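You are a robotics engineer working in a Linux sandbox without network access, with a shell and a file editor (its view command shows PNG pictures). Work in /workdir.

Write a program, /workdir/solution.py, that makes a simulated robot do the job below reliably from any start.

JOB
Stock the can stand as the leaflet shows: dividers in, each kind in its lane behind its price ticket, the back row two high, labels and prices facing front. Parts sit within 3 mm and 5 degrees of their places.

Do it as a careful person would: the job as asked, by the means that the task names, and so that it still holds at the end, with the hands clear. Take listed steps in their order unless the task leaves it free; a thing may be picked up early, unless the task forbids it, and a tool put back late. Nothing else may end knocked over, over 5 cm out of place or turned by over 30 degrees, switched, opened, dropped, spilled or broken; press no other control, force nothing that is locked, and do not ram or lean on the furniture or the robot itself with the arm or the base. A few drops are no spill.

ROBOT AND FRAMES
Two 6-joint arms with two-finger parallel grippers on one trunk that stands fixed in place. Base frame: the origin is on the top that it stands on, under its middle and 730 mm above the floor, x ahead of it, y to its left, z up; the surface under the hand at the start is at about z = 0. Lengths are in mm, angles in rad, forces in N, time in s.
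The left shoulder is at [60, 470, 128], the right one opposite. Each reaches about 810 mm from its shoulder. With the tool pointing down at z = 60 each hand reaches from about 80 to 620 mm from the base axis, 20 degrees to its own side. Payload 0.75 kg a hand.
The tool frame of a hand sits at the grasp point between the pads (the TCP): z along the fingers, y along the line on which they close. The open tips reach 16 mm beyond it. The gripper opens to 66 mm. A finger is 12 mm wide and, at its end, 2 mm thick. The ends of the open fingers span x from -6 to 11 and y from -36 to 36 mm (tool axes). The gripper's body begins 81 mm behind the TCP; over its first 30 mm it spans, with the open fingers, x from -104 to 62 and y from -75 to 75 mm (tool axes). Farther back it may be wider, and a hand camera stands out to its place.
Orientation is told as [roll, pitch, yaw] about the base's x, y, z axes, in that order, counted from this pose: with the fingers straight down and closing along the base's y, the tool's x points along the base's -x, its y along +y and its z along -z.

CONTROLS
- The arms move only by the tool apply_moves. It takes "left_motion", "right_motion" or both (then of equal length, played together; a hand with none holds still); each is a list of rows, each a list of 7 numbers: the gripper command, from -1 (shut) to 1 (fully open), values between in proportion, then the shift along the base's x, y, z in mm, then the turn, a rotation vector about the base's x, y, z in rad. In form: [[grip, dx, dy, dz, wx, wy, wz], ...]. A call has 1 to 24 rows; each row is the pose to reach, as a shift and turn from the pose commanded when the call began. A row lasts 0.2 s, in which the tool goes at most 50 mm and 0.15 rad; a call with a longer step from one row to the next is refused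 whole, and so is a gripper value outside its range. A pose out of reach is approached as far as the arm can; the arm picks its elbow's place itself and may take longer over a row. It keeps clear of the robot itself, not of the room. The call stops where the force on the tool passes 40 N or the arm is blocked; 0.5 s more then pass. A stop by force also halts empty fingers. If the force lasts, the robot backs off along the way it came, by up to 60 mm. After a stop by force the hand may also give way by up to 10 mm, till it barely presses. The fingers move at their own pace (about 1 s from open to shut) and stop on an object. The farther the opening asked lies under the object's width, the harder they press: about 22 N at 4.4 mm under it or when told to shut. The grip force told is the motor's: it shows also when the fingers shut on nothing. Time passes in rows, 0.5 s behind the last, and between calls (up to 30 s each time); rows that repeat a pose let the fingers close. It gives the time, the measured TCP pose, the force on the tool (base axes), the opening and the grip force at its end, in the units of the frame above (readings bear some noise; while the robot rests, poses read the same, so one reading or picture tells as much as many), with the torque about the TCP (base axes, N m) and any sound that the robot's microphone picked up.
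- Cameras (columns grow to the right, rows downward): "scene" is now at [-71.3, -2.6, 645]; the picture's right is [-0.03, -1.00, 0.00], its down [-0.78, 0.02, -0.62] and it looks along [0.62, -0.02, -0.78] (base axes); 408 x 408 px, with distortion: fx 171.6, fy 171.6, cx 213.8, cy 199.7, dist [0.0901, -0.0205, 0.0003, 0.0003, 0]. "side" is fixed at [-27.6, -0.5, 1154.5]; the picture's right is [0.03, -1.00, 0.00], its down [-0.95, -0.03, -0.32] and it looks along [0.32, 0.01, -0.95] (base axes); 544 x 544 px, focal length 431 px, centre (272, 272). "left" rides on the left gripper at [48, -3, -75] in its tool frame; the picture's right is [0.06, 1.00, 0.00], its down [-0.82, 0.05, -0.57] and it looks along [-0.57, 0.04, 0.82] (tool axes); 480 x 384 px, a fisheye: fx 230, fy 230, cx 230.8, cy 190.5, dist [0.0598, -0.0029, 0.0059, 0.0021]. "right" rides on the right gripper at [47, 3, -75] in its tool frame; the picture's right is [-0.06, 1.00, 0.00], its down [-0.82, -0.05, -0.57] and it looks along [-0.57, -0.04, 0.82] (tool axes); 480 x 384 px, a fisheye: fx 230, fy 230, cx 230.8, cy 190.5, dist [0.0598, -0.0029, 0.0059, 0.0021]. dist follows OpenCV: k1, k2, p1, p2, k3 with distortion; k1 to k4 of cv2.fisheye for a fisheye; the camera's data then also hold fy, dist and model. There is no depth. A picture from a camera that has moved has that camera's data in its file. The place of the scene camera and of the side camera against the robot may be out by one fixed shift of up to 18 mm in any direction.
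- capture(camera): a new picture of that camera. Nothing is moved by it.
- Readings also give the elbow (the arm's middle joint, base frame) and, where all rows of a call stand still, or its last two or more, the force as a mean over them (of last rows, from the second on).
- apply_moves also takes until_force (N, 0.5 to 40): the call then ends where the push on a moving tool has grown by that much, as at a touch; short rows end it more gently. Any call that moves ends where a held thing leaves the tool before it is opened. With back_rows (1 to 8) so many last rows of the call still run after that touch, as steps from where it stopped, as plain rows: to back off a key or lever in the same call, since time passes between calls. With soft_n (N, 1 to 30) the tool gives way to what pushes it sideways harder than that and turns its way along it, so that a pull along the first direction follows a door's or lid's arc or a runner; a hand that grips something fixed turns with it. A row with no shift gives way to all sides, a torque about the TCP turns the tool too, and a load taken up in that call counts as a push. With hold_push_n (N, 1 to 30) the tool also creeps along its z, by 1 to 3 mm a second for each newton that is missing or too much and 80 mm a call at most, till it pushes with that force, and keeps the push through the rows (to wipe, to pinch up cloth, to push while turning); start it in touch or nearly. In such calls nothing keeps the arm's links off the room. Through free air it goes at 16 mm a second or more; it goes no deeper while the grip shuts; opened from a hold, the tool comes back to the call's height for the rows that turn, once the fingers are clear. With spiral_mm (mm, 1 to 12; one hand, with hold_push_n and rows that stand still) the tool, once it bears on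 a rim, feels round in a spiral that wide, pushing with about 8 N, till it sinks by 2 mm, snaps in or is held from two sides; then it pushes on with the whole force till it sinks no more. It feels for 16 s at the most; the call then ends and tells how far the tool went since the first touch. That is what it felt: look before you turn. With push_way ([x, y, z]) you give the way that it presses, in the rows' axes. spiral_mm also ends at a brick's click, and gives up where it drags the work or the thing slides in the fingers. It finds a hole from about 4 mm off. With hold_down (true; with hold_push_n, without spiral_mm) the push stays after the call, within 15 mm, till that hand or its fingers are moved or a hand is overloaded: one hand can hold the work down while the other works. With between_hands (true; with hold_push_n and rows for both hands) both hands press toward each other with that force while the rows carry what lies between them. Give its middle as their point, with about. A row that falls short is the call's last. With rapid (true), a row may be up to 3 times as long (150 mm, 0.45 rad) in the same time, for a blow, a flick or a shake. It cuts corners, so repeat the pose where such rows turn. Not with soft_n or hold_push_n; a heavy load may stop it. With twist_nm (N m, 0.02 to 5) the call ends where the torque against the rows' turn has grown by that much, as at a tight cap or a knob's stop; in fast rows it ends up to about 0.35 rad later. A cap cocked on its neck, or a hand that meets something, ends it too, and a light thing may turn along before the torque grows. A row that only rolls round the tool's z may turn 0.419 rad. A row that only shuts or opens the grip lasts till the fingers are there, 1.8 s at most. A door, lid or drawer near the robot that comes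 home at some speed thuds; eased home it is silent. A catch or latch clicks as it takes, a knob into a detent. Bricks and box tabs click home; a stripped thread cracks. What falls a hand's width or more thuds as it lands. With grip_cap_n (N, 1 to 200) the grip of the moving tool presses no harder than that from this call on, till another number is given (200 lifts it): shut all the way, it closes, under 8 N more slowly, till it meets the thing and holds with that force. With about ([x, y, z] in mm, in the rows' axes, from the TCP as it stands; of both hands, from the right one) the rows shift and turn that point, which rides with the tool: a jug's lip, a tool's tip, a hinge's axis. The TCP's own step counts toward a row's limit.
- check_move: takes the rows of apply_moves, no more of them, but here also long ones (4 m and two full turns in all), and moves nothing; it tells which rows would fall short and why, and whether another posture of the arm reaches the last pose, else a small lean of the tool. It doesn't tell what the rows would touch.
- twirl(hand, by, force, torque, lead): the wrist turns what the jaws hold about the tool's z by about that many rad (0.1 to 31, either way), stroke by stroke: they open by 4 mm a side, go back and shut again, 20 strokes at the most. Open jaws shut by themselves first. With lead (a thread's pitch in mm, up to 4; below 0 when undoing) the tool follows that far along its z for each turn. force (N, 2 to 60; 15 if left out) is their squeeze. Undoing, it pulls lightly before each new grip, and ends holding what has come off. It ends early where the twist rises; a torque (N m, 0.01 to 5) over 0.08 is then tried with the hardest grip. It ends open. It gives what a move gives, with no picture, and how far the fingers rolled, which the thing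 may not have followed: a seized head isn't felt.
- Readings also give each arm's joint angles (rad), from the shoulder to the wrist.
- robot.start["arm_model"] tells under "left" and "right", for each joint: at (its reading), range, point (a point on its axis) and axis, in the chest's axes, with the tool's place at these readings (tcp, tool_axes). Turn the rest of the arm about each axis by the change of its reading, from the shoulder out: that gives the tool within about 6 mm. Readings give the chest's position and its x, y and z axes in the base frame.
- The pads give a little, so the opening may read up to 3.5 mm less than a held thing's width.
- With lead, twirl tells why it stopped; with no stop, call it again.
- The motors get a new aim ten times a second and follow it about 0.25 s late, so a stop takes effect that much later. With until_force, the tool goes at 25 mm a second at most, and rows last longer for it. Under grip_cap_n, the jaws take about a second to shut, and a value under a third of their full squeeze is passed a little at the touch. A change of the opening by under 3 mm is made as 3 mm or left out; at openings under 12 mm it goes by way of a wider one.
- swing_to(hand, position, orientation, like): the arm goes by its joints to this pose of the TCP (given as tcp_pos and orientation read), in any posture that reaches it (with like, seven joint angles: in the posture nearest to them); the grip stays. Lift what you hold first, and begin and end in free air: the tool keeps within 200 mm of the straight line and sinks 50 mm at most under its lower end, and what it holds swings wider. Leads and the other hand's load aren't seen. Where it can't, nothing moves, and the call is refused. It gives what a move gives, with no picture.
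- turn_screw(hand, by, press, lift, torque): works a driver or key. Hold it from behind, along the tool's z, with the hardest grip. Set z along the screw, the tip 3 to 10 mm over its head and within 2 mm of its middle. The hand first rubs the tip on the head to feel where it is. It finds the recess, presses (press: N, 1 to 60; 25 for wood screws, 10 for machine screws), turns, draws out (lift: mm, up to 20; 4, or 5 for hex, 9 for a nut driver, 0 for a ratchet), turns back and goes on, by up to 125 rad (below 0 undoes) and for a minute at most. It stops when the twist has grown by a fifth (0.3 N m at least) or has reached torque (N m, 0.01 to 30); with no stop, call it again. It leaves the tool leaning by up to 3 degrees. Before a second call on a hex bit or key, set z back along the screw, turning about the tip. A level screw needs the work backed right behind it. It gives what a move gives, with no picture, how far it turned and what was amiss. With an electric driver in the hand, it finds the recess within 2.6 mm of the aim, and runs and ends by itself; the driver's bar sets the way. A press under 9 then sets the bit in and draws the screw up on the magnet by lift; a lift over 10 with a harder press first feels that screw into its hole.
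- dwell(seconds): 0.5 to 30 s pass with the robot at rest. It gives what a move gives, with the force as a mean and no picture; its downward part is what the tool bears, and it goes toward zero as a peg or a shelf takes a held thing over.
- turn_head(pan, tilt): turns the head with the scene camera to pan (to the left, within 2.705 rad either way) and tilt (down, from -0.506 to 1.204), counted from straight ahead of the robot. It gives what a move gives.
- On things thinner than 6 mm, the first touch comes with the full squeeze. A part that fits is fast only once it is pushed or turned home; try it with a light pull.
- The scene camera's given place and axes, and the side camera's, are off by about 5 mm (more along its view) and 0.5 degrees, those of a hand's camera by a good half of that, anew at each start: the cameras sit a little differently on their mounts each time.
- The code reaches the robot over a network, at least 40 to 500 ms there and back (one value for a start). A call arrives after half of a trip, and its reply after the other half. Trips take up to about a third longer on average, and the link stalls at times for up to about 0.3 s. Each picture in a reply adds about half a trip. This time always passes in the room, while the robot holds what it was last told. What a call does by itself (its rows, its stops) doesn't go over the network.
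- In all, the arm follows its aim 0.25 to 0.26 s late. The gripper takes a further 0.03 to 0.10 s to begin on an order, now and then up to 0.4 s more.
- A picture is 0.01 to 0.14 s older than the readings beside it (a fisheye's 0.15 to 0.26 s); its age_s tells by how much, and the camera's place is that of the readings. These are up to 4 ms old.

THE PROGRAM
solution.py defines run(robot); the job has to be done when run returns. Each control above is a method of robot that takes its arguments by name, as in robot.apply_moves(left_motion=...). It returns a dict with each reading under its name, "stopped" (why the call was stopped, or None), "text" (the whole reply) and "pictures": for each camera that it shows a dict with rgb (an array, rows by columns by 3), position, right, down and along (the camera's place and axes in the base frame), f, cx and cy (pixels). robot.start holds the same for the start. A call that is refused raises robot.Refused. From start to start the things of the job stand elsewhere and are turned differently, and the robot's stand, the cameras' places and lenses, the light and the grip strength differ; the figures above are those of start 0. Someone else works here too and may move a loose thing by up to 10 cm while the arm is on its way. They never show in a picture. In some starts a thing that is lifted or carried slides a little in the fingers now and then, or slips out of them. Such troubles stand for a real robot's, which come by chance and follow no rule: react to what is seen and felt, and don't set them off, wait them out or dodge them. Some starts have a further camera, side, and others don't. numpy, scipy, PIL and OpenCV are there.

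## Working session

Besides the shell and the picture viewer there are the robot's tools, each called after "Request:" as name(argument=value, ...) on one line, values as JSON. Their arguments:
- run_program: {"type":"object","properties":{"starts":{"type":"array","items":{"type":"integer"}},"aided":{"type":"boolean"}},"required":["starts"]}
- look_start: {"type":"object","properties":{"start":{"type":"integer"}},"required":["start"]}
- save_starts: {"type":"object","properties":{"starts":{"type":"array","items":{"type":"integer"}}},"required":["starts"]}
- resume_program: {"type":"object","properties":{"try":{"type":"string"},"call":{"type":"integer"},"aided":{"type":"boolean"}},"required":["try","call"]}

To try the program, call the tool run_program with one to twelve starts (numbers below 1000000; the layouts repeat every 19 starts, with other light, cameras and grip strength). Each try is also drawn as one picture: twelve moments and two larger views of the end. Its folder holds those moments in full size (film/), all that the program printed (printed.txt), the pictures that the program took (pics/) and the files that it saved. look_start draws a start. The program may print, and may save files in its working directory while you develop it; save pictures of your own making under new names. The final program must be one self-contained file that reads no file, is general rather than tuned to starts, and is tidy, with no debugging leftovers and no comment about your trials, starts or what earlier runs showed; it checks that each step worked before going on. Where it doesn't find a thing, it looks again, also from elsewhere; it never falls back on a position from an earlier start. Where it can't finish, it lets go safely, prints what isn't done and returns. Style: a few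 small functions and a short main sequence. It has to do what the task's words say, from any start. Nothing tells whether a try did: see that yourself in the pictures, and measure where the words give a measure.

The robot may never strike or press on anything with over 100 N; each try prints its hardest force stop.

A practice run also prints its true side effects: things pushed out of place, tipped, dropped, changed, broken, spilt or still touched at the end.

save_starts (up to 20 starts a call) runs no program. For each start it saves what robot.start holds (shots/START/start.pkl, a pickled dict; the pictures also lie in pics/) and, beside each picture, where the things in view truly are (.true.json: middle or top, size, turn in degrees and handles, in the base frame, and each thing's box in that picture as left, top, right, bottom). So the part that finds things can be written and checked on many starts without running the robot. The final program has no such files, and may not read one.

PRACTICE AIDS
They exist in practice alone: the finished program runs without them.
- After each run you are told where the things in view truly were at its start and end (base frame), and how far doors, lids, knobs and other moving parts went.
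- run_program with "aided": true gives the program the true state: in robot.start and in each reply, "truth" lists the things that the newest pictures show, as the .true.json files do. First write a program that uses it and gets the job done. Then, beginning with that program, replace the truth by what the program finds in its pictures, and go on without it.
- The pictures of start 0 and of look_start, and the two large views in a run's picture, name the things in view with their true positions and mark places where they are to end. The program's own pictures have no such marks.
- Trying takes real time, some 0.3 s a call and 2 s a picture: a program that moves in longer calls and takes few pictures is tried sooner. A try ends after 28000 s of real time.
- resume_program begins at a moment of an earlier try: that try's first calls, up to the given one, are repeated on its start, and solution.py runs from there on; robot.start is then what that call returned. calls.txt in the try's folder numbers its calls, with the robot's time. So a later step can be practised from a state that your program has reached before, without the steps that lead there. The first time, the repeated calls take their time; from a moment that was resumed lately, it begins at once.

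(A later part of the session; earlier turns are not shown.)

```bash
cd /workdir && cut -c1-160 src/36_inks.py | head -12; cat src/37_labels.py src/40_arm.py src/50_scene.py
```

```text
# ---------------------------------------------------------------- reading which way a can's label faces

# Each label once around the can in steps of 3 degrees, its front in the middle:
# the brightness of its three bands (brand, name, picture), then their paleness.
LABELS = {
    "red": (
        "111111111111001111111111111111111111111111113545334434445445454444444345634531111111111110111111111111111111111111111111",
        "111111111111444455666621111111111111111111243344344444444434442344444345343354211211111111112222222222222221111111111101",
        "111111111111555555555521111111111111111111211222222221111211222222222222222222111221122211223565422222222222222221100001",
        "111111111111233222222112211112111111111111113444444444444344444444344344434420111111111111111111111111111111111111111111",
BANDS = (68, 77), (46, 55), (22, 34)
BLANK_BAND = 60, 64
NEARBY = np.exp(-0.5 * (wrap(TURNS[:, None] - TURNS) / (20 * DEG)) ** 2)


def label_bands(view, T, but):
    """Brightness and paleness against the blank label, and their weights, by band and by degree around a can."""
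    outward = -np.stack([np.cos(TURNS), np.sin(TURNS), 0 * TURNS], 1)
    levels, weights = [], []
    for low, high in BANDS + (BLANK_BAND,):
        points = outward * LABEL_RADIUS + np.linspace(low, high, 9)[:, None, None] * (0, 0, 1)
        sight = view.eye(T) - points[4]
        distance = np.linalg.norm(sight, axis=1)
        facing = np.maximum((sight * outward).sum(1) / distance - 0.2, 0)
        seen = view.shows(T, points[[0, -1]].reshape(-1, 3), but).reshape(2, -1).all(0)
        tones = sample(view.tones, view.pixels(T, points))
        levels.append([tones[..., 0].mean(0), np.hypot(tones[..., 1], tones[..., 2]).mean(0)])
        weights.append(seen * facing * (150 / distance) ** 2)
    bright, vivid = np.transpose(levels, (1, 0, 2))
    levels = np.vstack([bright[:-1] - bright[-1], 1 - vivid[:-1] / (vivid[-1] + 0.05)])
    return levels, np.vstack(weights[:-1] * 2) * (weights[-1] > 0)


def label_turn(views, part, T, expected=True):
    """By how much a can is turned beyond the pose T; small turns are preferred where T is 'expected' to be right."""
    ink = np.array([np.interp(TURNS, TURNS[::3], list(map(int, row)), period=2 * np.pi) for row in LABELS[part.colour]])
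    turned = np.array([np.roll(ink, shift, 1) for shift in range(-180, 180)])
    both, seen, known = np.zeros(360), 0.25, 1e-6
    for view in views:
        level, weight = label_bands(view, T, part)
        if weight.any():
            level, model = (x - np.tensordot(x * weight, NEARBY, 1) / (weight @ NEARBY + 1e-9) for x in (level, turned))
            both, seen = both + (weight * level * model).sum((1, 2)), seen + (weight * (level ** 2 + 0.0004)).sum()
            known = known + (weight * (model ** 2 + 0.05)).sum((1, 2))
    match = both / np.sqrt(seen * known) + 0.2 * expected * (np.abs(TURNS) < 10 * DEG)
    label_turn.match = match.max()
    return TURNS[match.argmax()] if match.max() > 0.56 or not expected else 0.0

# ---------------------------------------------------------------- the arms

JOINTS = [0, 1, 3, 4, 5, 6]
FINGERTIPS = pose((3.4, 0, 15))
OPEN, SHUT, WRIST, STRETCH = 66.0, 0.0, 200.0, 601.0


class Trouble(Exception):
    """A step did not work."""


class Upset(Trouble):
    """Things are no longer as the step needs them, so that trying it again is of no use."""


class Arm:
    """One arm. Its readings are corrected by offsets that the pictures of the stand teach."""

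    def __init__(self, robot, name, state, own):
        self.robot, self.name, self.state, self.own = robot, name, state, own
        model = robot.start["arm_model"][name]
        chest = frame(robot.start["chest position"], robot.start["chest axes"])
        self.q = self.zero = np.array(model["at"])[JOINTS]
        self.limits = np.array(model["range"])[JOINTS].T
        self.points = carry(chest, np.array(model["point"])[JOINTS])
        axes = np.array(model["axis"])[JOINTS] @ chest[:3, :3].T
        self.axes = axes / np.linalg.norm(axes, axis=1, keepdims=True)
        self.tool = chest @ frame(model["tcp"], model["tool_axes"])
        self.side = 1 if name == "left" else -1
        self.slack, self.bias = 0.1, np.eye(4)
        self.grip, self.held, self.hold, self.parked = OPEN, None, None, False
        self.told_mount = inv(self.read(robot.start)) @ View(robot.start["pictures"][name]).told
        self.aim = self.q + self.trail(self.q)[0]
        self.mount = inv(FINGERTIPS) @ self.told_mount

    def chain(self, q):
        """The TCP's pose in the base frame at these joint angles, and its Jacobian."""
        T, points, axes = np.eye(4), [], []
        for point, axis, turn in zip(self.points, self.axes, q - self.zero):
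            points.append(carry(T, point))
            axes.append(T[:3, :3] @ axis)
            joint = pose(point, axis * turn)
            joint[:3, 3] -= joint[:3, :3] @ point
            T = T @ joint
        T = T @ self.tool
        return T, np.vstack([np.cross(axes, T[:3, 3] - points).T, np.transpose(axes)])

    def solve(self, T, q):
        """The joint angles near q that bring the TCP nearest to a pose in the base frame."""
        scale = np.array([1, 1, 1, 200, 200, 200])
        for _ in range(30):
            now, jacobian = self.chain(q)
            miss, jacobian = gap(now, T) * scale, jacobian * scale[:, None]
            if np.abs(miss).max() < 0.02:
                break
            step = np.linalg.solve(jacobian.T @ jacobian + 25 * np.eye(6), jacobian.T @ miss)
            q = np.clip(q + step * min(1, 0.4 / np.abs(step).max()), *self.limits)
            q[2] = max(q[2], 0.22)
        return q

    def read(self, reply):
        turn = Rotation.from_euler("xyz", reply[self.name + "_orientation"]).as_rotvec()
        T = pose(reply[self.name + "_tcp_pos"], turn) @ DOWN
        self.q = self.solve(T, np.array(reply[self.name + "_joint angles"])[JOINTS])
        self.opening = round(reply[self.name + "_opening"], 1)
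        return T

    def offsets(self, state):
        """The base's pose, the joints' offsets and the fingertips' pose on the TCP."""
        own = state[self.own]
        return flat(state[0], state[1], 0, state[2]), own[:6], FINGERTIPS @ pose(own[6:9], own[9:])

    def modelled(self, state):
        base, joints, tips = self.offsets(state)
        return base @ self.chain(self.q + joints)[0] @ tips

    @property
    def tips(self):
        """The fingertips' true pose."""
        return self.modelled(self.state) @ self.bias

    @property
    def shoulder(self):
        return carry(self.offsets(self.state)[0], self.points[1])

    def wrist(self, tips):
        """The line from the shoulder to the wrist when the fingertips are at this pose."""
        return carry(tips, (0, 0, -WRIST - FINGERTIPS[2, 3])) - self.shoulder

    def joints_along(self, path):
        """The joint readings at which the fingertips are at each pose of a path, short of a straight elbow."""
        base, joints, tips = self.offsets(self.state)
        goals = [self.q]
        for T in path:
            wrist = self.wrist(T)
            T = moved(T, wrist * min(0.0, STRETCH / np.linalg.norm(wrist) - 1))
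            goals.append(self.solve(inv(base) @ T @ inv(tips @ self.bias), goals[-1] + joints) - joints)
        return goals[1:]

    def trail(self, q):
        """How far each joint trails its aim because of the arm's weight, and because of friction."""
        _, upper, lower, twist, wrist, _ = -self.chain(q)[1][2] / 500
        load = bool(self.held and self.held.shape is CAN)
        shoulder = 13.4 * lower + 18.7 * wrist - (31.5 + 3.1 * load) * upper - 3
        weight = 0, shoulder, -(8.6 + 4.3 * load) * lower - 4 * wrist, 12.3 * twist, 9.8 * wrist, 0
        friction = 2.7, max(6, 12 + (16.9 + 2.4 * load) * upper - 13.9 * lower), 7.7, 3.6, 4.5, 3.5
        return np.array([weight, friction]) / 1000

    def drive(self, goals, free=True):
        """Takes the joints through their goals; what they miss by corrects later moves, if the hand is 'free'."""
        q, lead, aims = self.q, self.aim - self.q - self.trail(self.q)[0], []
        for goal in goals:
            weight, friction = self.trail(goal)
            share = np.clip((np.abs(goal - q) - 0.0003) / (0.2 * friction), 0, 1)
            q, lead = goal, lead + share * (np.sign(goal - q) * friction - lead)
            aims.append(q + weight + lead)
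        self.command(aims + aims[-1:] * 2 + [q + weight + lead * (0, 1, 0, 0, 0, 0)])
        if free:
            self.aim = self.aim + 0.6 * np.clip(self.q - q, -self.slack, self.slack)
            self.slack = max(0.008, 0.7 * self.slack)

    def command(self, aims, rest=1):
        """Plays joint aims as rows."""
        poses = [self.chain(self.aim)[0]]
        for aim in aims:
            poses += between(poses[-1], self.chain(aim)[0], 48.0)
        poses += poses[-1:] * rest
        self.aim = aims[-1]
        for first in range(0, len(poses) - 1, 24):
            self.play([gap(poses[first], T) for T in poses[first + 1:first + 25]])

    def play(self, steps, **options):
        rows = [[self.grip / 33 - 1, *map(float, step)] for step in steps]
        reply = self.robot.apply_moves(**{self.name + "_motion": rows}, **options)
        self.read(reply)
        stopped = reply["stopped"] or ""
        if stopped:
            self.aim, self.slack = self.q + self.trail(self.q)[0], 0.1
        if self.held and (self.opening < 1.0 or "left the tool" in stopped):
            self.lose()
        if stopped:
            raise Trouble(f"the {self.name} arm was {stopped}")

    def lose(self):
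        part, self.held = self.held, None
        part.missing = True
        raise Upset(f"the {part} is not in the {self.name} hand")

    def glide(self, *goals, pace=30.0, free=True):
        """Moves the fingertips through poses along straight lines, and slows down toward the last."""
        path = [self.tips]
        for goal in goals:
            path += between(path[-1], goal, pace)
        path.insert(-1, moved(path[-2], 0.7 * gap(path[-2], path[-1])))
        self.drive(self.joints_along(path[1:]), free)

    def dip(self, depth, free=True):
        """Lowers the hand a little with the shoulder alone, so that it does not slide on what it meets."""
        self.drive([self.q + (0, -depth / self.chain(self.q)[1][2, 1], 0, 0, 0, 0)], free)

    def fine_step(self, point, shift, turn=0.0, depth=0.0):
        """The joint step that shifts and turns a frame of the hand with the wrist, and lowers it with the shoulder."""
        base, joints, _ = self.offsets(self.state)
        tcp, jacobian = self.chain(self.q + joints)
        flow, axes = jacobian[:3].T @ base[:3, :3].T, jacobian[3:].T @ base[:3, :3].T
        flow = flow + np.cross(axes, (self.tips @ point - base @ tcp)[:3, 3])
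        level, shoulder = np.vstack([flow[:, :2].T, axes[:, 2]]), -depth / flow[1, 2]
        return np.array([0, shoulder, 0, *np.linalg.solve(level[:, 3:], [*shift, turn] - shoulder * level[:, 1])])

    def nudge(self, shift, turn, point):
        self.drive([self.q + self.fine_step(point, shift, turn)])

    def feel(self, shift, sway, depth):
        """Shifts and lowers the part in the hand, and meanwhile takes it slowly along a swaying path."""
        shares = np.minimum(1, np.arange(1, len(sway) + 1) / 9)
        steps = [self.fine_step(self.hold, share * shift + aside, depth=share * depth) for share, aside in zip(shares, sway)]
        self.drive([self.q + step for step in steps], free=False)

    def settle(self, goal, within, point=np.eye(4), height=3.5):
        """Corrects until the frame 'point' of the hand is about that near (mm) to the goal, sideways and in height."""
        far = 0
        for _ in range(7):
            miss = gap(self.tips @ point, goal)
            far += np.linalg.norm(miss[:3]) > 7
            if far > 3:
                raise Trouble(f"the {self.name} hand does not get to where it is sent")
            if np.hypot(*miss[:2]) > 4.5 or abs(miss[2]) > 10 or np.hypot(*miss[3:5]) > 1.8 * DEG:
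                self.glide(goal @ inv(point), pace=12.0)
            elif abs(miss[2]) > height:
                self.dip(-0.8 * miss[2])
            elif np.hypot(*miss[:2]) > within or abs(miss[5]) > within * DEG:
                self.nudge(0.85 * miss[:2], miss[5], point)
            else:
                return

    def set_grip(self, opening):
        if opening != self.grip:
            self.grip = opening
            self.command([self.aim], rest=2 + int(abs(opening - self.opening) / 13))

# ---------------------------------------------------------------- what is known of the scene

class Scene:
    """The robot, its calibration against the stand, and the parts as last seen."""

    def __init__(self, robot):
        self.robot, self.parts, self.whites = robot, [], {}
        self.state = np.zeros(27)
        one_arm = [0.5 * DEG] * 3 + [3 * DEG, 2 * DEG, 3 * DEG] + [1.2] * 3 + [0.3 * DEG] * 3
        self.spread = np.diag(np.array([14, 14, 1.5 * DEG] + one_arm * 2) ** 2)
        self.left = Arm(robot, "left", self.state, slice(3, 15))
        self.right = Arm(robot, "right", self.state, slice(15, 27))
        self.arms = self.left, self.right

    def capture(self, camera):
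        view = View(self.robot.capture(camera=camera)["pictures"][camera], self.whites.get(camera, 1.0))
        view.around = [(STAND, STAND, np.eye(4), 0.5)]
        view.around += [(part, part.shape, part.pose, 1.0) for part in self.resting()]
        for arm in self.arms:
            if arm.held and arm.name != camera:
                view.around += [(arm, finger_shape(arm.opening), arm.tips, 2.0), (arm, BODY, arm.tips, 0.0)]
                view.around.append((arm.held, arm.held.shape, arm.tips @ arm.hold, 2.0))
        return view

    def other(self, arm):
        return self.right if arm is self.left else self.left

    def resting(self):
        return [part for part in self.parts if not part.missing and part not in (self.left.held, self.right.held)]

    def clearance(self, points, but=None):
        """How far these points stay from the table and from all that stands on it."""
        least = points[:, 2].min()
        things = [(STAND, np.eye(4)), (BOUNDS, np.eye(4))]
        for shape, T in things + [(part.shape, part.pose) for part in self.resting() if part is not but]:
            near = ((points - carry(T, shape.middle)) ** 2).sum(1) < (shape.radius + 20) ** 2
            if near.any():
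                least = min(least, shape.distance(carry(inv(T), points[near])).min())
        return least

    def look(self, arm, draws=0):
        """A picture from a hand; what it shows of the stand corrects the arm's calibration."""
        view = self.capture(arm.name)
        arm.q = arm.solve(view.told @ inv(arm.told_mount), arm.q)
        view.pose = arm.modelled(self.state) @ arm.mount
        view.in_hand = [(arm, finger_shape(arm.opening), inv(arm.mount), 1.5)]
        if arm.held:
            view.in_hand.append((arm.held, arm.held.shape, inv(arm.mount) @ arm.hold, 2.0))
        self.calibrate(arm, view, draws)
        arm.bias = inv(arm.modelled(self.state)) @ view.pose @ inv(arm.mount)
        return view

    def calibrate(self, arm, view, draws):
        """One step of a Kalman filter: the stand's pose in the picture against the expected one."""
        back, steps = inv(arm.modelled(self.state)), 0.01 * np.sqrt(np.diag(self.spread))
        slope = np.stack([-six(arm.modelled(self.state + step) @ back) / step.sum() for step in np.diag(steps)], 1)
        spread = slope @ self.spread @ slope.T + doubt(0.7, 0.2, view.pose)
        view.fit = fit = locate(view, STAND, np.eye(4), spread, STAND, draws)
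        view.sure = fit.amount > 40 and fit.support > 0.42 and oddness(np.eye(4), fit.pose, spread) < 60
        if view.sure:
            gain = self.spread @ slope.T
            self.state += gain @ np.linalg.solve(spread, six(fit.pose))
            self.spread -= gain @ np.linalg.solve(spread + np.linalg.inv(fit.firmness + 1e-6 * np.eye(6)), gain.T)
            view.pose = inv(fit.pose) @ view.pose


def find_stand(scene):
    """Finds the stand in the head camera's picture, and so the robot's place in the stand's frame."""
    for pan, tilt in (0, 0.95), (0.3, 0.8), (-0.3, 0.8):
        scene.robot.turn_head(pan=pan, tilt=tilt)
        view = scene.capture("scene")
        grid = np.array([(x, y, 0, 0, 0, 0) for x in range(-120, 121, 5) for y in range(-120, 121, 5)], float)
        starts = []
        for y, yaw in itertools.product((-120, 120), np.arange(-24, 25, 4) * DEG):
            scores = edge_scores(view, STAND, flat(320, y, 0, yaw), grid, STAND, 1.0)
            starts.append((scores.max(), flat(320, y, 0, yaw) @ pose(grid[scores.argmax(), :3])))
        starts = [T for _, T in sorted(starts, key=lambda start: -start[0])[:6]]
        fits = [locate(view, STAND, T, doubt(8, (0.6, 0.6, 4)), STAND) for T in starts]
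        fit = max(fits, key=lambda fit: fit.support)
        if fit.support > 0.4:
            base = inv(flat(*fit.pose[:2, 3], 0, yaw_of(fit.pose)))
            scene.state[:3] = *base[:2, 3], yaw_of(base)
            scene.head = inv(fit.pose)
            return
    raise Trouble("the stand was not found")


def colour_cast(views):
    """The strengths of red, green and blue in which the pictures show the grey stand."""
    points = np.mgrid[25:160:12, -120:121:12, 45:46].reshape(3, -1).T
    shown = [sample(view.rgb, view.pixels(np.eye(4), points[view.shows(np.eye(4), points, STAND)])[None])[0] for view in views]
    grey = np.median(np.concatenate(shown), 0)
    return grey / grey.mean()


def calibrate_arm(scene, arm):
    """Learns the camera's mount from the fingers, and its colour cast and the joints' offsets from the stand."""
    sure, side = [], arm.side
    for x, y, z, heading, tilt in (0, 130, 190, 35, 5), (10, 150, 170, 85, 10), (-10, 70, 160, 5, 20), (-40, 150, 230, 50, 0):
        travel(scene, arm, hand_pose((x, side * y, z), -side * heading * DEG, tilt * DEG))
        if not sure:
            view = scene.capture(arm.name)
            view.pose, view.around = arm.mount, []
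            fit = locate(view, finger_shape(arm.opening), np.eye(4), doubt(3.5, 0.3, arm.mount), draws=1500)
            if fit.support < 0.6:
                continue
            arm.mount = inv(fit.pose) @ arm.mount
        view = scene.look(arm, draws=6000)
        sure += [view] * int(view.sure)
        if len(sure) == 3:
            scene.whites[arm.name] = colour_cast(sure)
            return
    raise Trouble(f"the {arm.name} hand's camera did not make out the stand")
```

```bash
cd /workdir && cat src/60_planning.py src/70_skills.py
```

```text
# ---------------------------------------------------------------- planning

class Handling:
    """How a kind of part is held, looked at and carried."""

    def __init__(self, spot, headings, tilts, width, opening, peek, cruise):
        self.grasps = [(hand_pose(spot, heading * DEG, tilt * DEG), tilt / 25 + max(0, abs(heading) - 60) / 60)
                       for heading in headings for tilt in tilts]
        self.width, self.opening, self.peek, self.cruise = width, opening, peek, cruise


HANDLING = {
    DIVIDER: Handling((9, 0, 64), [0], (20, 30, 40, 50), width=6, opening=18, peek=(60, 45, 55), cruise=70),
    TICKET: Handling((0, 0, 20), (-90, 90), (0, 10, 20), width=3, opening=20, peek=(15, 40, 45), cruise=65),
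    CAN: Handling((0, 0, 63), range(-165, 181, 15), (0, 10, 20, 28, 35), width=53, opening=62, peek=(60, 0, 47), cruise=112),
}


RAIL_ENDS = (0, -75, -100), (0, 75, -100)


def in_stand(T):
    return -5 < T[0, 3] < WALL_BACK and abs(T[1, 3]) < OUTER


def stacked(T):
    return T[2, 3] > BACK_FLOOR + CAN_HEIGHT / 2


def strain(arm, tips):
    """How awkward a pose is for the arm; infinite where it cannot take it."""
    wrist = arm.wrist(tips)
    stretch, out = np.linalg.norm(wrist), np.hypot(*wrist[:2])
    roll = abs(wrap(heading_of(tips) - np.arctan2(wrist[1], wrist[0])))
    from_base = np.linalg.norm((carry(tips, RAIL_ENDS) - arm.shoulder)[:, :2], axis=1).min()
    if stretch > STRETCH - 2 or out < 105 or from_base < 85 or roll > 145 * DEG:
        return np.inf
    cramp = max(0, 160 - out) / 30 + max(0, 125 - from_base) / 8
    return (max(0, stretch - 530) / 35) ** 2 + (max(0, stretch - 570) / 8) ** 2 + cramp + roll ** 2 / 6


def grasp_costs(scene, arm, part, T):
    """The cost of each grasp of a part that rests at T; on a stack a tilted hand sees more of the lower can."""
    handling, costs = HANDLING[part.shape], []
    for grasp, _ in handling.grasps:
        tips = T @ grasp
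        cost = max(strain(arm, tips), strain(arm, raised(tips, max(25, handling.cruise - T[2, 3]))))
        if cost < np.inf:
            room = scene.clearance(carry(tips, hand_points(handling.opening)), part)
            cost += np.inf if room < 1.5 else max(0, 10 - room) ** 2 / 12
        costs.append(cost + stacked(T) * max(0, 28 - lean_of(grasp) / DEG) / 10)
    return np.array(costs)


def vacant(scene, part, places, room):
    return [T for T in places if all(apart(other.pose, T) > room for other in scene.parts if other is not part)]


def stopovers(scene, part):
    """Free places where a part can be put down for a new grip or for the other hand."""
    if part.shape is CAN:
        return vacant(scene, part, [flat(-75, y, 0, yaw * DEG) for y in (0, 80, -80) for yaw in range(-90, 91, 30)], 75)
    return vacant(scene, part, [place for shape, _, place in layout() if shape is part.shape], 20)


def plan(scene, parts, goal):
    """The first leg of the easiest way to bring one of the parts to the goal: part, arm, grasp and target."""
    own = np.array([cost for _, cost in HANDLING[parts[0].shape].grasps])
    taking = {(part, arm): own + grasp_costs(scene, arm, part, part.pose) for part in parts for arm in scene.arms}
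    giving = {arm: grasp_costs(scene, arm, parts[0], goal) for arm in scene.arms}
    legs = [(costs + giving[arm], part, arm, goal) for (part, arm), costs in taking.items()]
    if min(leg[0].min() for leg in legs) > 7:
        for stop in stopovers(scene, parts[0]):
            there = {arm: grasp_costs(scene, arm, parts[0], stop) for arm in scene.arms}
            onward = 3 + min((own + there[arm] + giving[arm]).min() for arm in scene.arms)
            legs += [(costs + there[arm] + onward, part, arm, stop) for (part, arm), costs in taking.items()]
    costs, part, arm, target = min(legs, key=lambda leg: leg[0].min())
    if costs.min() == np.inf:
        raise Trouble(f"no hand can bring a {part} to its place")
    return part, arm, HANDLING[part.shape].grasps[costs.argmin()][0], target


def passable(scene, arm, corners, stretch):
    """Whether the hand and its load keep clear on a way, the more so the farther from its ends."""
    points = hand_points(OPEN if arm.grip == OPEN else arm.opening)
    if arm.held:
        points = np.concatenate([points, carry(arm.hold, arm.held.shape.shell)])
    for T in [T for A, B in itertools.pairwise(corners) for T in between(A, B, 15.0)]:
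        out = min(apart(T, corners[0]), apart(T, corners[-1]))
        low = carry(raised(T, -min(10, 0.3 * out)), points)
        if np.linalg.norm(arm.wrist(T)) > stretch or low[:, 2].min() < min(45, out):
            return False
        if scene.clearance(low) < min(12, 2 + 0.15 * out):
            return False
    return True


def unwound(arm, A, B):
    """The corners from A on to B: a wide turn of the hand goes the way round that the wrist allows."""
    if abs(heading_of(B) - heading_of(A)) < 90 * DEG:
        return [B]
    middle = (A + B)[:3, 3] / 2
    ahead = np.arctan2(*(middle - arm.shoulder)[1::-1])
    heading = ahead + (wrap(heading_of(A) - ahead) + wrap(heading_of(B) - ahead)) / 2
    return [moved(A, (*(middle - A[:3, 3]), 0, 0, wrap(heading - heading_of(A)))), B]


def ways(arm, start, goal):
    """Ways between two poses, the lowest first: straight across, or out and in by the stand's front."""
    for height in min(start[2, 3], goal[2, 3]) + np.arange(0, 260, 12):
        first, last = (raised(T, max(0, height - T[2, 3])) for T in (start, goal))
        yield [first] + unwound(arm, first, last)
        out, back = (moved(T, (in_stand(T) * min(0, 25 - T[0, 3]), 0, 0)) for T in (first, last))
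        if apart(first, out) + apart(last, back) > 40 and apart(first, last) > 100:
            yield [first, out] + unwound(arm, out, back) + [last]


def route(scene, arm, goal):
    """Moves the hand to a pose by the lowest way that is clear, and without stretching the arm if it can."""
    arm.parked, start = False, arm.tips
    needed = max(np.linalg.norm(arm.wrist(T)) for T in (start, goal))
    for stretch in max(needed + 3, STRETCH - 15), STRETCH + 8:
        for corners in ways(arm, start, goal):
            if passable(scene, arm, corners, stretch):
                corners = [T for T, before in zip(corners + [goal], [start] + corners) if not np.allclose(T, before)]
                return arm.glide(*corners or [goal])
    raise Trouble(f"the {arm.name} hand has no clear way")


def park(scene, arm):
    """Takes a hand up and back to its own side."""
    if not arm.parked:
        x, y, _ = arm.shoulder
        route(scene, arm, hand_pose((x + 190, y - arm.side * 110, 260), -arm.side * 20 * DEG, 0))
        arm.parked = True


def travel(scene, arm, goal):
    park(scene, scene.other(arm))
    route(scene, arm, goal)


# ---------------------------------------------------------------- looking at parts

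def survey(scene, height):
    """Looks over the table with both hands and notes all parts but those that are known to be in the stand."""
    views = []
    for arm in scene.arms:
        arm.set_grip(OPEN)
        for ahead, y in (50, 220), (130, 220), (220, 220), (310, 230), (370, 390), (280, 400), (190, 400), (110, 390):
            travel(scene, arm, hand_pose((arm.shoulder[0] + ahead, arm.side * y, height), 0, 0))
            views.append(scene.look(arm))
    hints = [(part.shape, part.colour, part.pose) for part in scene.parts] + layout()
    scene.parts = [part for part in scene.resting() if in_stand(part.pose)]
    for view in views:
        view.around = [thing for thing in view.around if thing[0] is STAND or thing[0] in scene.parts]
    wanted = collections.Counter((shape, colour) for shape, colour, _ in layout())
    wanted.subtract((part.shape, part.colour) for part in scene.parts)
    for part in find_parts(views, wanted, standing, hints):
        scene.parts.append(part)
        if part.shape is CAN:
            part.pose = part.pose @ flat(0, 0, 0, label_turn(views, part, part.pose, expected=False))


def leeway(part, shift):
    """How a resting part may lie off its noted pose; a slot of the stand leaves it only its own plane."""
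    if part.shape is CAN and stacked(part.pose):
        return doubt((min(shift, 2.0), min(shift, 2.0), 1.2), (2, 2, 0.05), pose((0, 0, 30)))
    if part.shape is CAN:
        return doubt((shift, shift, 0.3 if in_stand(part.pose) else 1.0), (0.1, 0.1, 0.05))
    if in_stand(part.pose):
        return doubt((0.4, 0.8, 3), (5, 0.7, 0.4)) if part.shape is TICKET else doubt((0.8, 0.4, 3), (0.4, 1.5, 0.2))
    turn = min(shift, 6.0)
    return doubt((shift, shift, 0.6), (1.2, 0.6, turn) if part.shape is DIVIDER else (0.8, 1.5, turn))


def sight(scene, view, part, shift):
    """Corrects a resting part's pose from a picture, or finds that the part is missing."""
    fit = relocate(view, part.shape, part.pose, leeway(part, shift), leeway(part, 9.0), part)
    hits, count = tint_counts(view, part.shape, part.colour, fit.pose, part)
    if fit.amount < 10 or fit.support < (0.36 if hits + 3 > 0.4 * count else 0.58):
        part.missing = True
        raise Trouble(f"the {part} is not where it was")
    part.pose = fit.pose


def glimpse(view, part, shift):
    """Corrects the pose of a part that is mostly hidden, if enough of it shows."""
    fit = locate(view, part.shape, part.pose, leeway(part, shift), part)
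    if fit.amount > 12 and fit.support > 0.55:
        part.pose = fit.pose


def inspect(scene, arm, part, grasp):
    """Looks at a part from just before its grasp, and notes where it is and which way it faces."""
    back, aside, up = HANDLING[part.shape].peek
    tips = part.pose @ grasp
    level = flat(*tips[:3, 3], heading_of(tips))
    point = carry(level, (-back, aside * np.sign(carry(inv(level), arm.shoulder)[1]), up))
    upright = hand_pose(point, heading_of(tips), 12 * DEG)
    if part.shape is TICKET:
        heading = yaw_of(part.pose) + np.sign(carry(inv(part.pose), arm.shoulder)[1]) * -40 * DEG
        upright = hand_pose(carry(flat(*tips[:3, 3], heading), (-35, 0, 55)), heading, 15 * DEG)
    arm.set_grip(OPEN)
    travel(scene, arm, upright if part.shape is not CAN and strain(arm, upright) < 5 else moved(tips, point - tips[:3, 3]))
    view = scene.look(arm)
    sight(scene, view, part, 4.0)
    if part.shape is CAN:
        part.pose = part.pose @ flat(0, 0, 0, label_turn([view], part, part.pose))


def squared(shape, hold):
    """A part's pose in the hand, made to lie evenly between the pads."""
    across = hold[1, :3] * (1, 1, 0) if shape is CAN else hold[1, :3].round()
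    hold = pose(turn=np.cross(hold[:3, :3] @ across, (0, 1, 0))) @ hold
    hold[1, 3] = 0
    return hold


def check_hold(scene, arm):
    """Looks at the part in the hand and notes how it sits in the fingers."""
    part = arm.held
    view = scene.look(arm)
    if abs(arm.opening - HANDLING[part.shape].width + 1) > (5 if part.shape is CAN else 1.9):
        arm.lose()
    arm.hold = squared(part.shape, arm.hold)
    fit_hold(view, arm, *((0.2, 0.37) if part.shape is DIVIDER else (1.8, 0.48)))
    return view


def fit_hold(view, arm, slide, good):
    """Notes where a picture shows the held part, which can slide and turn only along the pads."""
    aside, roll = (0.8, 0.3) if arm.held.shape is CAN else (0.2, 0.1)
    near, wide = (doubt((far, aside, far), (roll, min(1.5 * far, 8), roll), inv(arm.hold)) for far in (slide, 9.0))
    fit = relocate(view, arm.held.shape.lifted, arm.tips @ arm.hold, near, wide, arm.held, good)
    if fit.support > 0.35:
        arm.hold = inv(arm.tips) @ fit.pose


def watch(scene, arm):
    """Has the other hand see how the part sits lengthwise, which the holding hand's own camera cannot."""
    helper = scene.other(arm)
    if helper.parked:
        helper.set_grip(OPEN)
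        route(scene, helper, hand_pose((50, arm.tips[1, 3] + helper.side * 205, 160), -helper.side * 80 * DEG, 25 * DEG))
    fit_hold(scene.look(helper), arm, 3.0, 0.6)


# ---------------------------------------------------------------- taking and putting

DIVIDER_APPROACH = -7, 0, 112
DAB_AIM = 0.1, 0.2, 0


def take(scene, arm, part, grasp):
    """Grips a part and lifts it out of whatever it stands in."""
    handling = HANDLING[part.shape]
    above = part.shape.shell[:, 2].max() - grasp[2, 3] + 12
    travel(scene, arm, raised(part.pose @ grasp, above))
    sight(scene, scene.look(arm), part, 1.5)
    tips = flat(*part.pose[:3, 3], yaw_of(part.pose)) @ grasp
    tips[:3, 3] = (part.pose @ grasp)[:3, 3]
    arm.set_grip(handling.opening)
    arm.settle(raised(tips, above), 2.0)
    arm.glide(tips, pace=12.0)
    arm.settle(tips, 1.2)
    arm.set_grip(SHUT)
    arm.held, arm.hold = part, inv(arm.tips) @ part.pose
    arm.glide(raised(arm.tips, clear_height(scene, part, part.pose, 25) + 8), pace=12.0)
    view = check_hold(scene, arm)
    if part.shape is CAN:
        turn = label_turn([view], part, arm.tips @ arm.hold)
        arm.hold = arm.hold @ flat(0, 0, 0, turn)
        if abs(turn) > 10 * DEG:
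            raise Trouble(f"the {part} sits in the hand the wrong way round")


def clear_height(scene, part, T, least=0):
    """How far above T a part is clear of the things around it."""
    return next(h for h in range(least, 400, 3) if scene.clearance(carry(raised(T, h), part.shape.shell), part) > 5.5)


def line_up(scene, arm, goal, within):
    """Brings the part in the hand to just above a pose, by sight."""
    arm.glide(raised(goal, 7) @ inv(arm.hold), pace=12.0)
    check_hold(scene, arm)
    arm.settle(raised(goal, 6.5), within, arm.hold)


def height_over(arm, T):
    return (arm.tips @ arm.hold - T)[2, 3]


def press(arm, *goals):
    """Moves the part in the hand through poses, as far as it goes."""
    arm.glide(*[goal @ inv(arm.hold) for goal in goals], pace=6.0, free=False)


def to_and_fro(way, reaches):
    return [np.outer(np.interp(range(1, 23), (0, 6, 17, 22), (0, reach, -reach, 0)), way) for reach in reaches]


def work_down(arm, goal, sways, depth=4.0):
    """Shifts the part in the hand over a pose and sways it down to that height; tells whether it got there."""
    shift = (goal - arm.tips @ arm.hold)[:2, 3]
    for sway in sways:
        arm.feel(shift, sway * (1 if sway[0] @ shift >= 0 else -1), depth)
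        shift = np.zeros(2)
        if height_over(arm, goal) < 0:
            return True
    return False


def enter_slot(scene, arm, rim, across):
    """Lowers the part onto the mouth of its slot and feels to both sides; tells whether it sank in."""
    line_up(scene, arm, rim, 1.0)
    arm.dip(max(2.5, height_over(arm, rim) - 1.5))
    return work_down(arm, raised(rim, -3.2), to_and_fro(across, (1.5, 1.5, 2.2, 3.0, 3.5)))


def seat_ticket(scene, arm, target):
    """Enters the slot with the nearer corner first, and works the ticket down along the slot's nearer end."""
    near = np.sign(arm.shoulder[1])
    corner = pose((0, 25 * near, 0))
    tipped = target @ corner @ pose(turn=(-7 * DEG * near, 0, 0)) @ inv(corner)
    if enter_slot(scene, arm, moved(tipped, (0, -3 * near, LIP_TOP - target[2, 3])), (1, 0)):
        work_down(arm, moved(target, (0, 2 * near, 6)), to_and_fro((0, 1), (1.0, 1.0, 1.5, 2.0, 2.5)))
    return height_over(arm, target) < 7


def seat_divider(scene, arm, target):
    """Enters the gap in the middle rail clear of the back wall, slides to that wall, and goes down along it."""
    watch(scene, arm)
    arm.settle(moved(target, DIVIDER_APPROACH), 2.0, arm.hold)
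    if enter_slot(scene, arm, moved(target, (-7, 0, RAIL_TOP - target[2, 3])), (0, 1)):
        for x, z in (-6, 38), (2, 33), (1, -4):
            press(arm, moved(target, (x, 0, z)))
    return height_over(arm, target) < 7


def set_down(scene, arm, target):
    """Stands the part on a level floor."""
    over = raised(target, clear_height(scene, arm.held, target))
    arm.glide(over @ inv(arm.hold), pace=12.0)
    arm.settle(over, 1.5, arm.hold)
    line_up(scene, arm, target, 0.9)
    for _ in range(2):
        if height_over(arm, target) > 1.2:
            arm.dip(height_over(arm, target) + 2, free=False)
    return height_over(arm, target) < 3


def nest(scene, arm, target):
    """Dabs the can onto the one below until its foot drops into that one's rim, a closer fit than the arm can aim for."""
    lower = min(scene.resting(), key=lambda part: np.linalg.norm((part.pose - raised(target, -CAN_HEIGHT))[:3, 3]))
    for dab in range(12):
        arm.glide(flat(*lower.pose[:2, 3], target[2, 3] + CAN_FOOT + 8) @ inv(arm.hold), pace=12.0)
        glimpse(check_hold(scene, arm), lower, 1.0)
        if apart(lower.pose, target) > 2.2:
            lower.placed = False
            raise Upset(f"the lower {lower} has shifted")
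        rim = flat(*lower.pose[:2, 3], target[2, 3] + CAN_FOOT)
        search = np.clip(0.2 * dab - 0.2, 0, 1.1) * np.array([np.cos(2.4 * dab), np.sin(2.4 * dab), 0])
        arm.settle(moved(rim, carry(flat(0, 0, 7.5, heading_of(arm.tips)), search + DAB_AIM)), 0.7, arm.hold, height=5.0)
        arm.dip(height_over(arm, rim) + 5, free=False)
        if height_over(arm, rim) < -0.8:
            check_hold(scene, arm)
            if height_over(arm, rim) < -1.5:
                return True
        arm.dip(-12, free=False)
        arm.glide(raised(rim, 24) @ inv(arm.hold), pace=12.0)
    return False


def put(scene, arm, target):
    """Carries the part in the hand to a target, sets it down or into its slot, and lets go."""
    part = arm.held
    seat = nest if stacked(target) else {TICKET: seat_ticket, DIVIDER: seat_divider}.get(part.shape, set_down)
    seat = seat if in_stand(target) else set_down
    over = moved(target, DIVIDER_APPROACH) if seat is seat_divider else raised(target, clear_height(scene, part, target) + 16)
    for _ in range(5):
        try:
            route(scene, arm, over @ inv(arm.hold))
            check_hold(scene, arm)
            if seat(scene, arm, target):
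                return let_go(arm, target)
        except Upset:
            raise
        except Trouble as trouble:
            if not arm.held:
                raise
            print(trouble)
        lift_clear(scene, arm)
    raise Trouble(f"the {part} does not go into its place")


def lift_clear(scene, arm):
    arm.glide(raised(arm.tips, clear_height(scene, arm.held, arm.tips @ arm.hold, 15)), pace=12.0)


def let_go(arm, target):
    """Opens the fingers and draws them up and off the part."""
    part, arm.held, T = arm.held, None, arm.tips @ arm.hold
    part.pose = target if in_stand(target) and part.shape is not CAN else flat(*T[:2, 3], target[2, 3], yaw_of(T))
    arm.set_grip(HANDLING[part.shape].opening)
    top = carry(part.pose, part.shape.shell)[:, 2].max()
    arm.glide(raised(arm.tips, top + 14 - arm.tips[2, 3]), pace=12.0)
```

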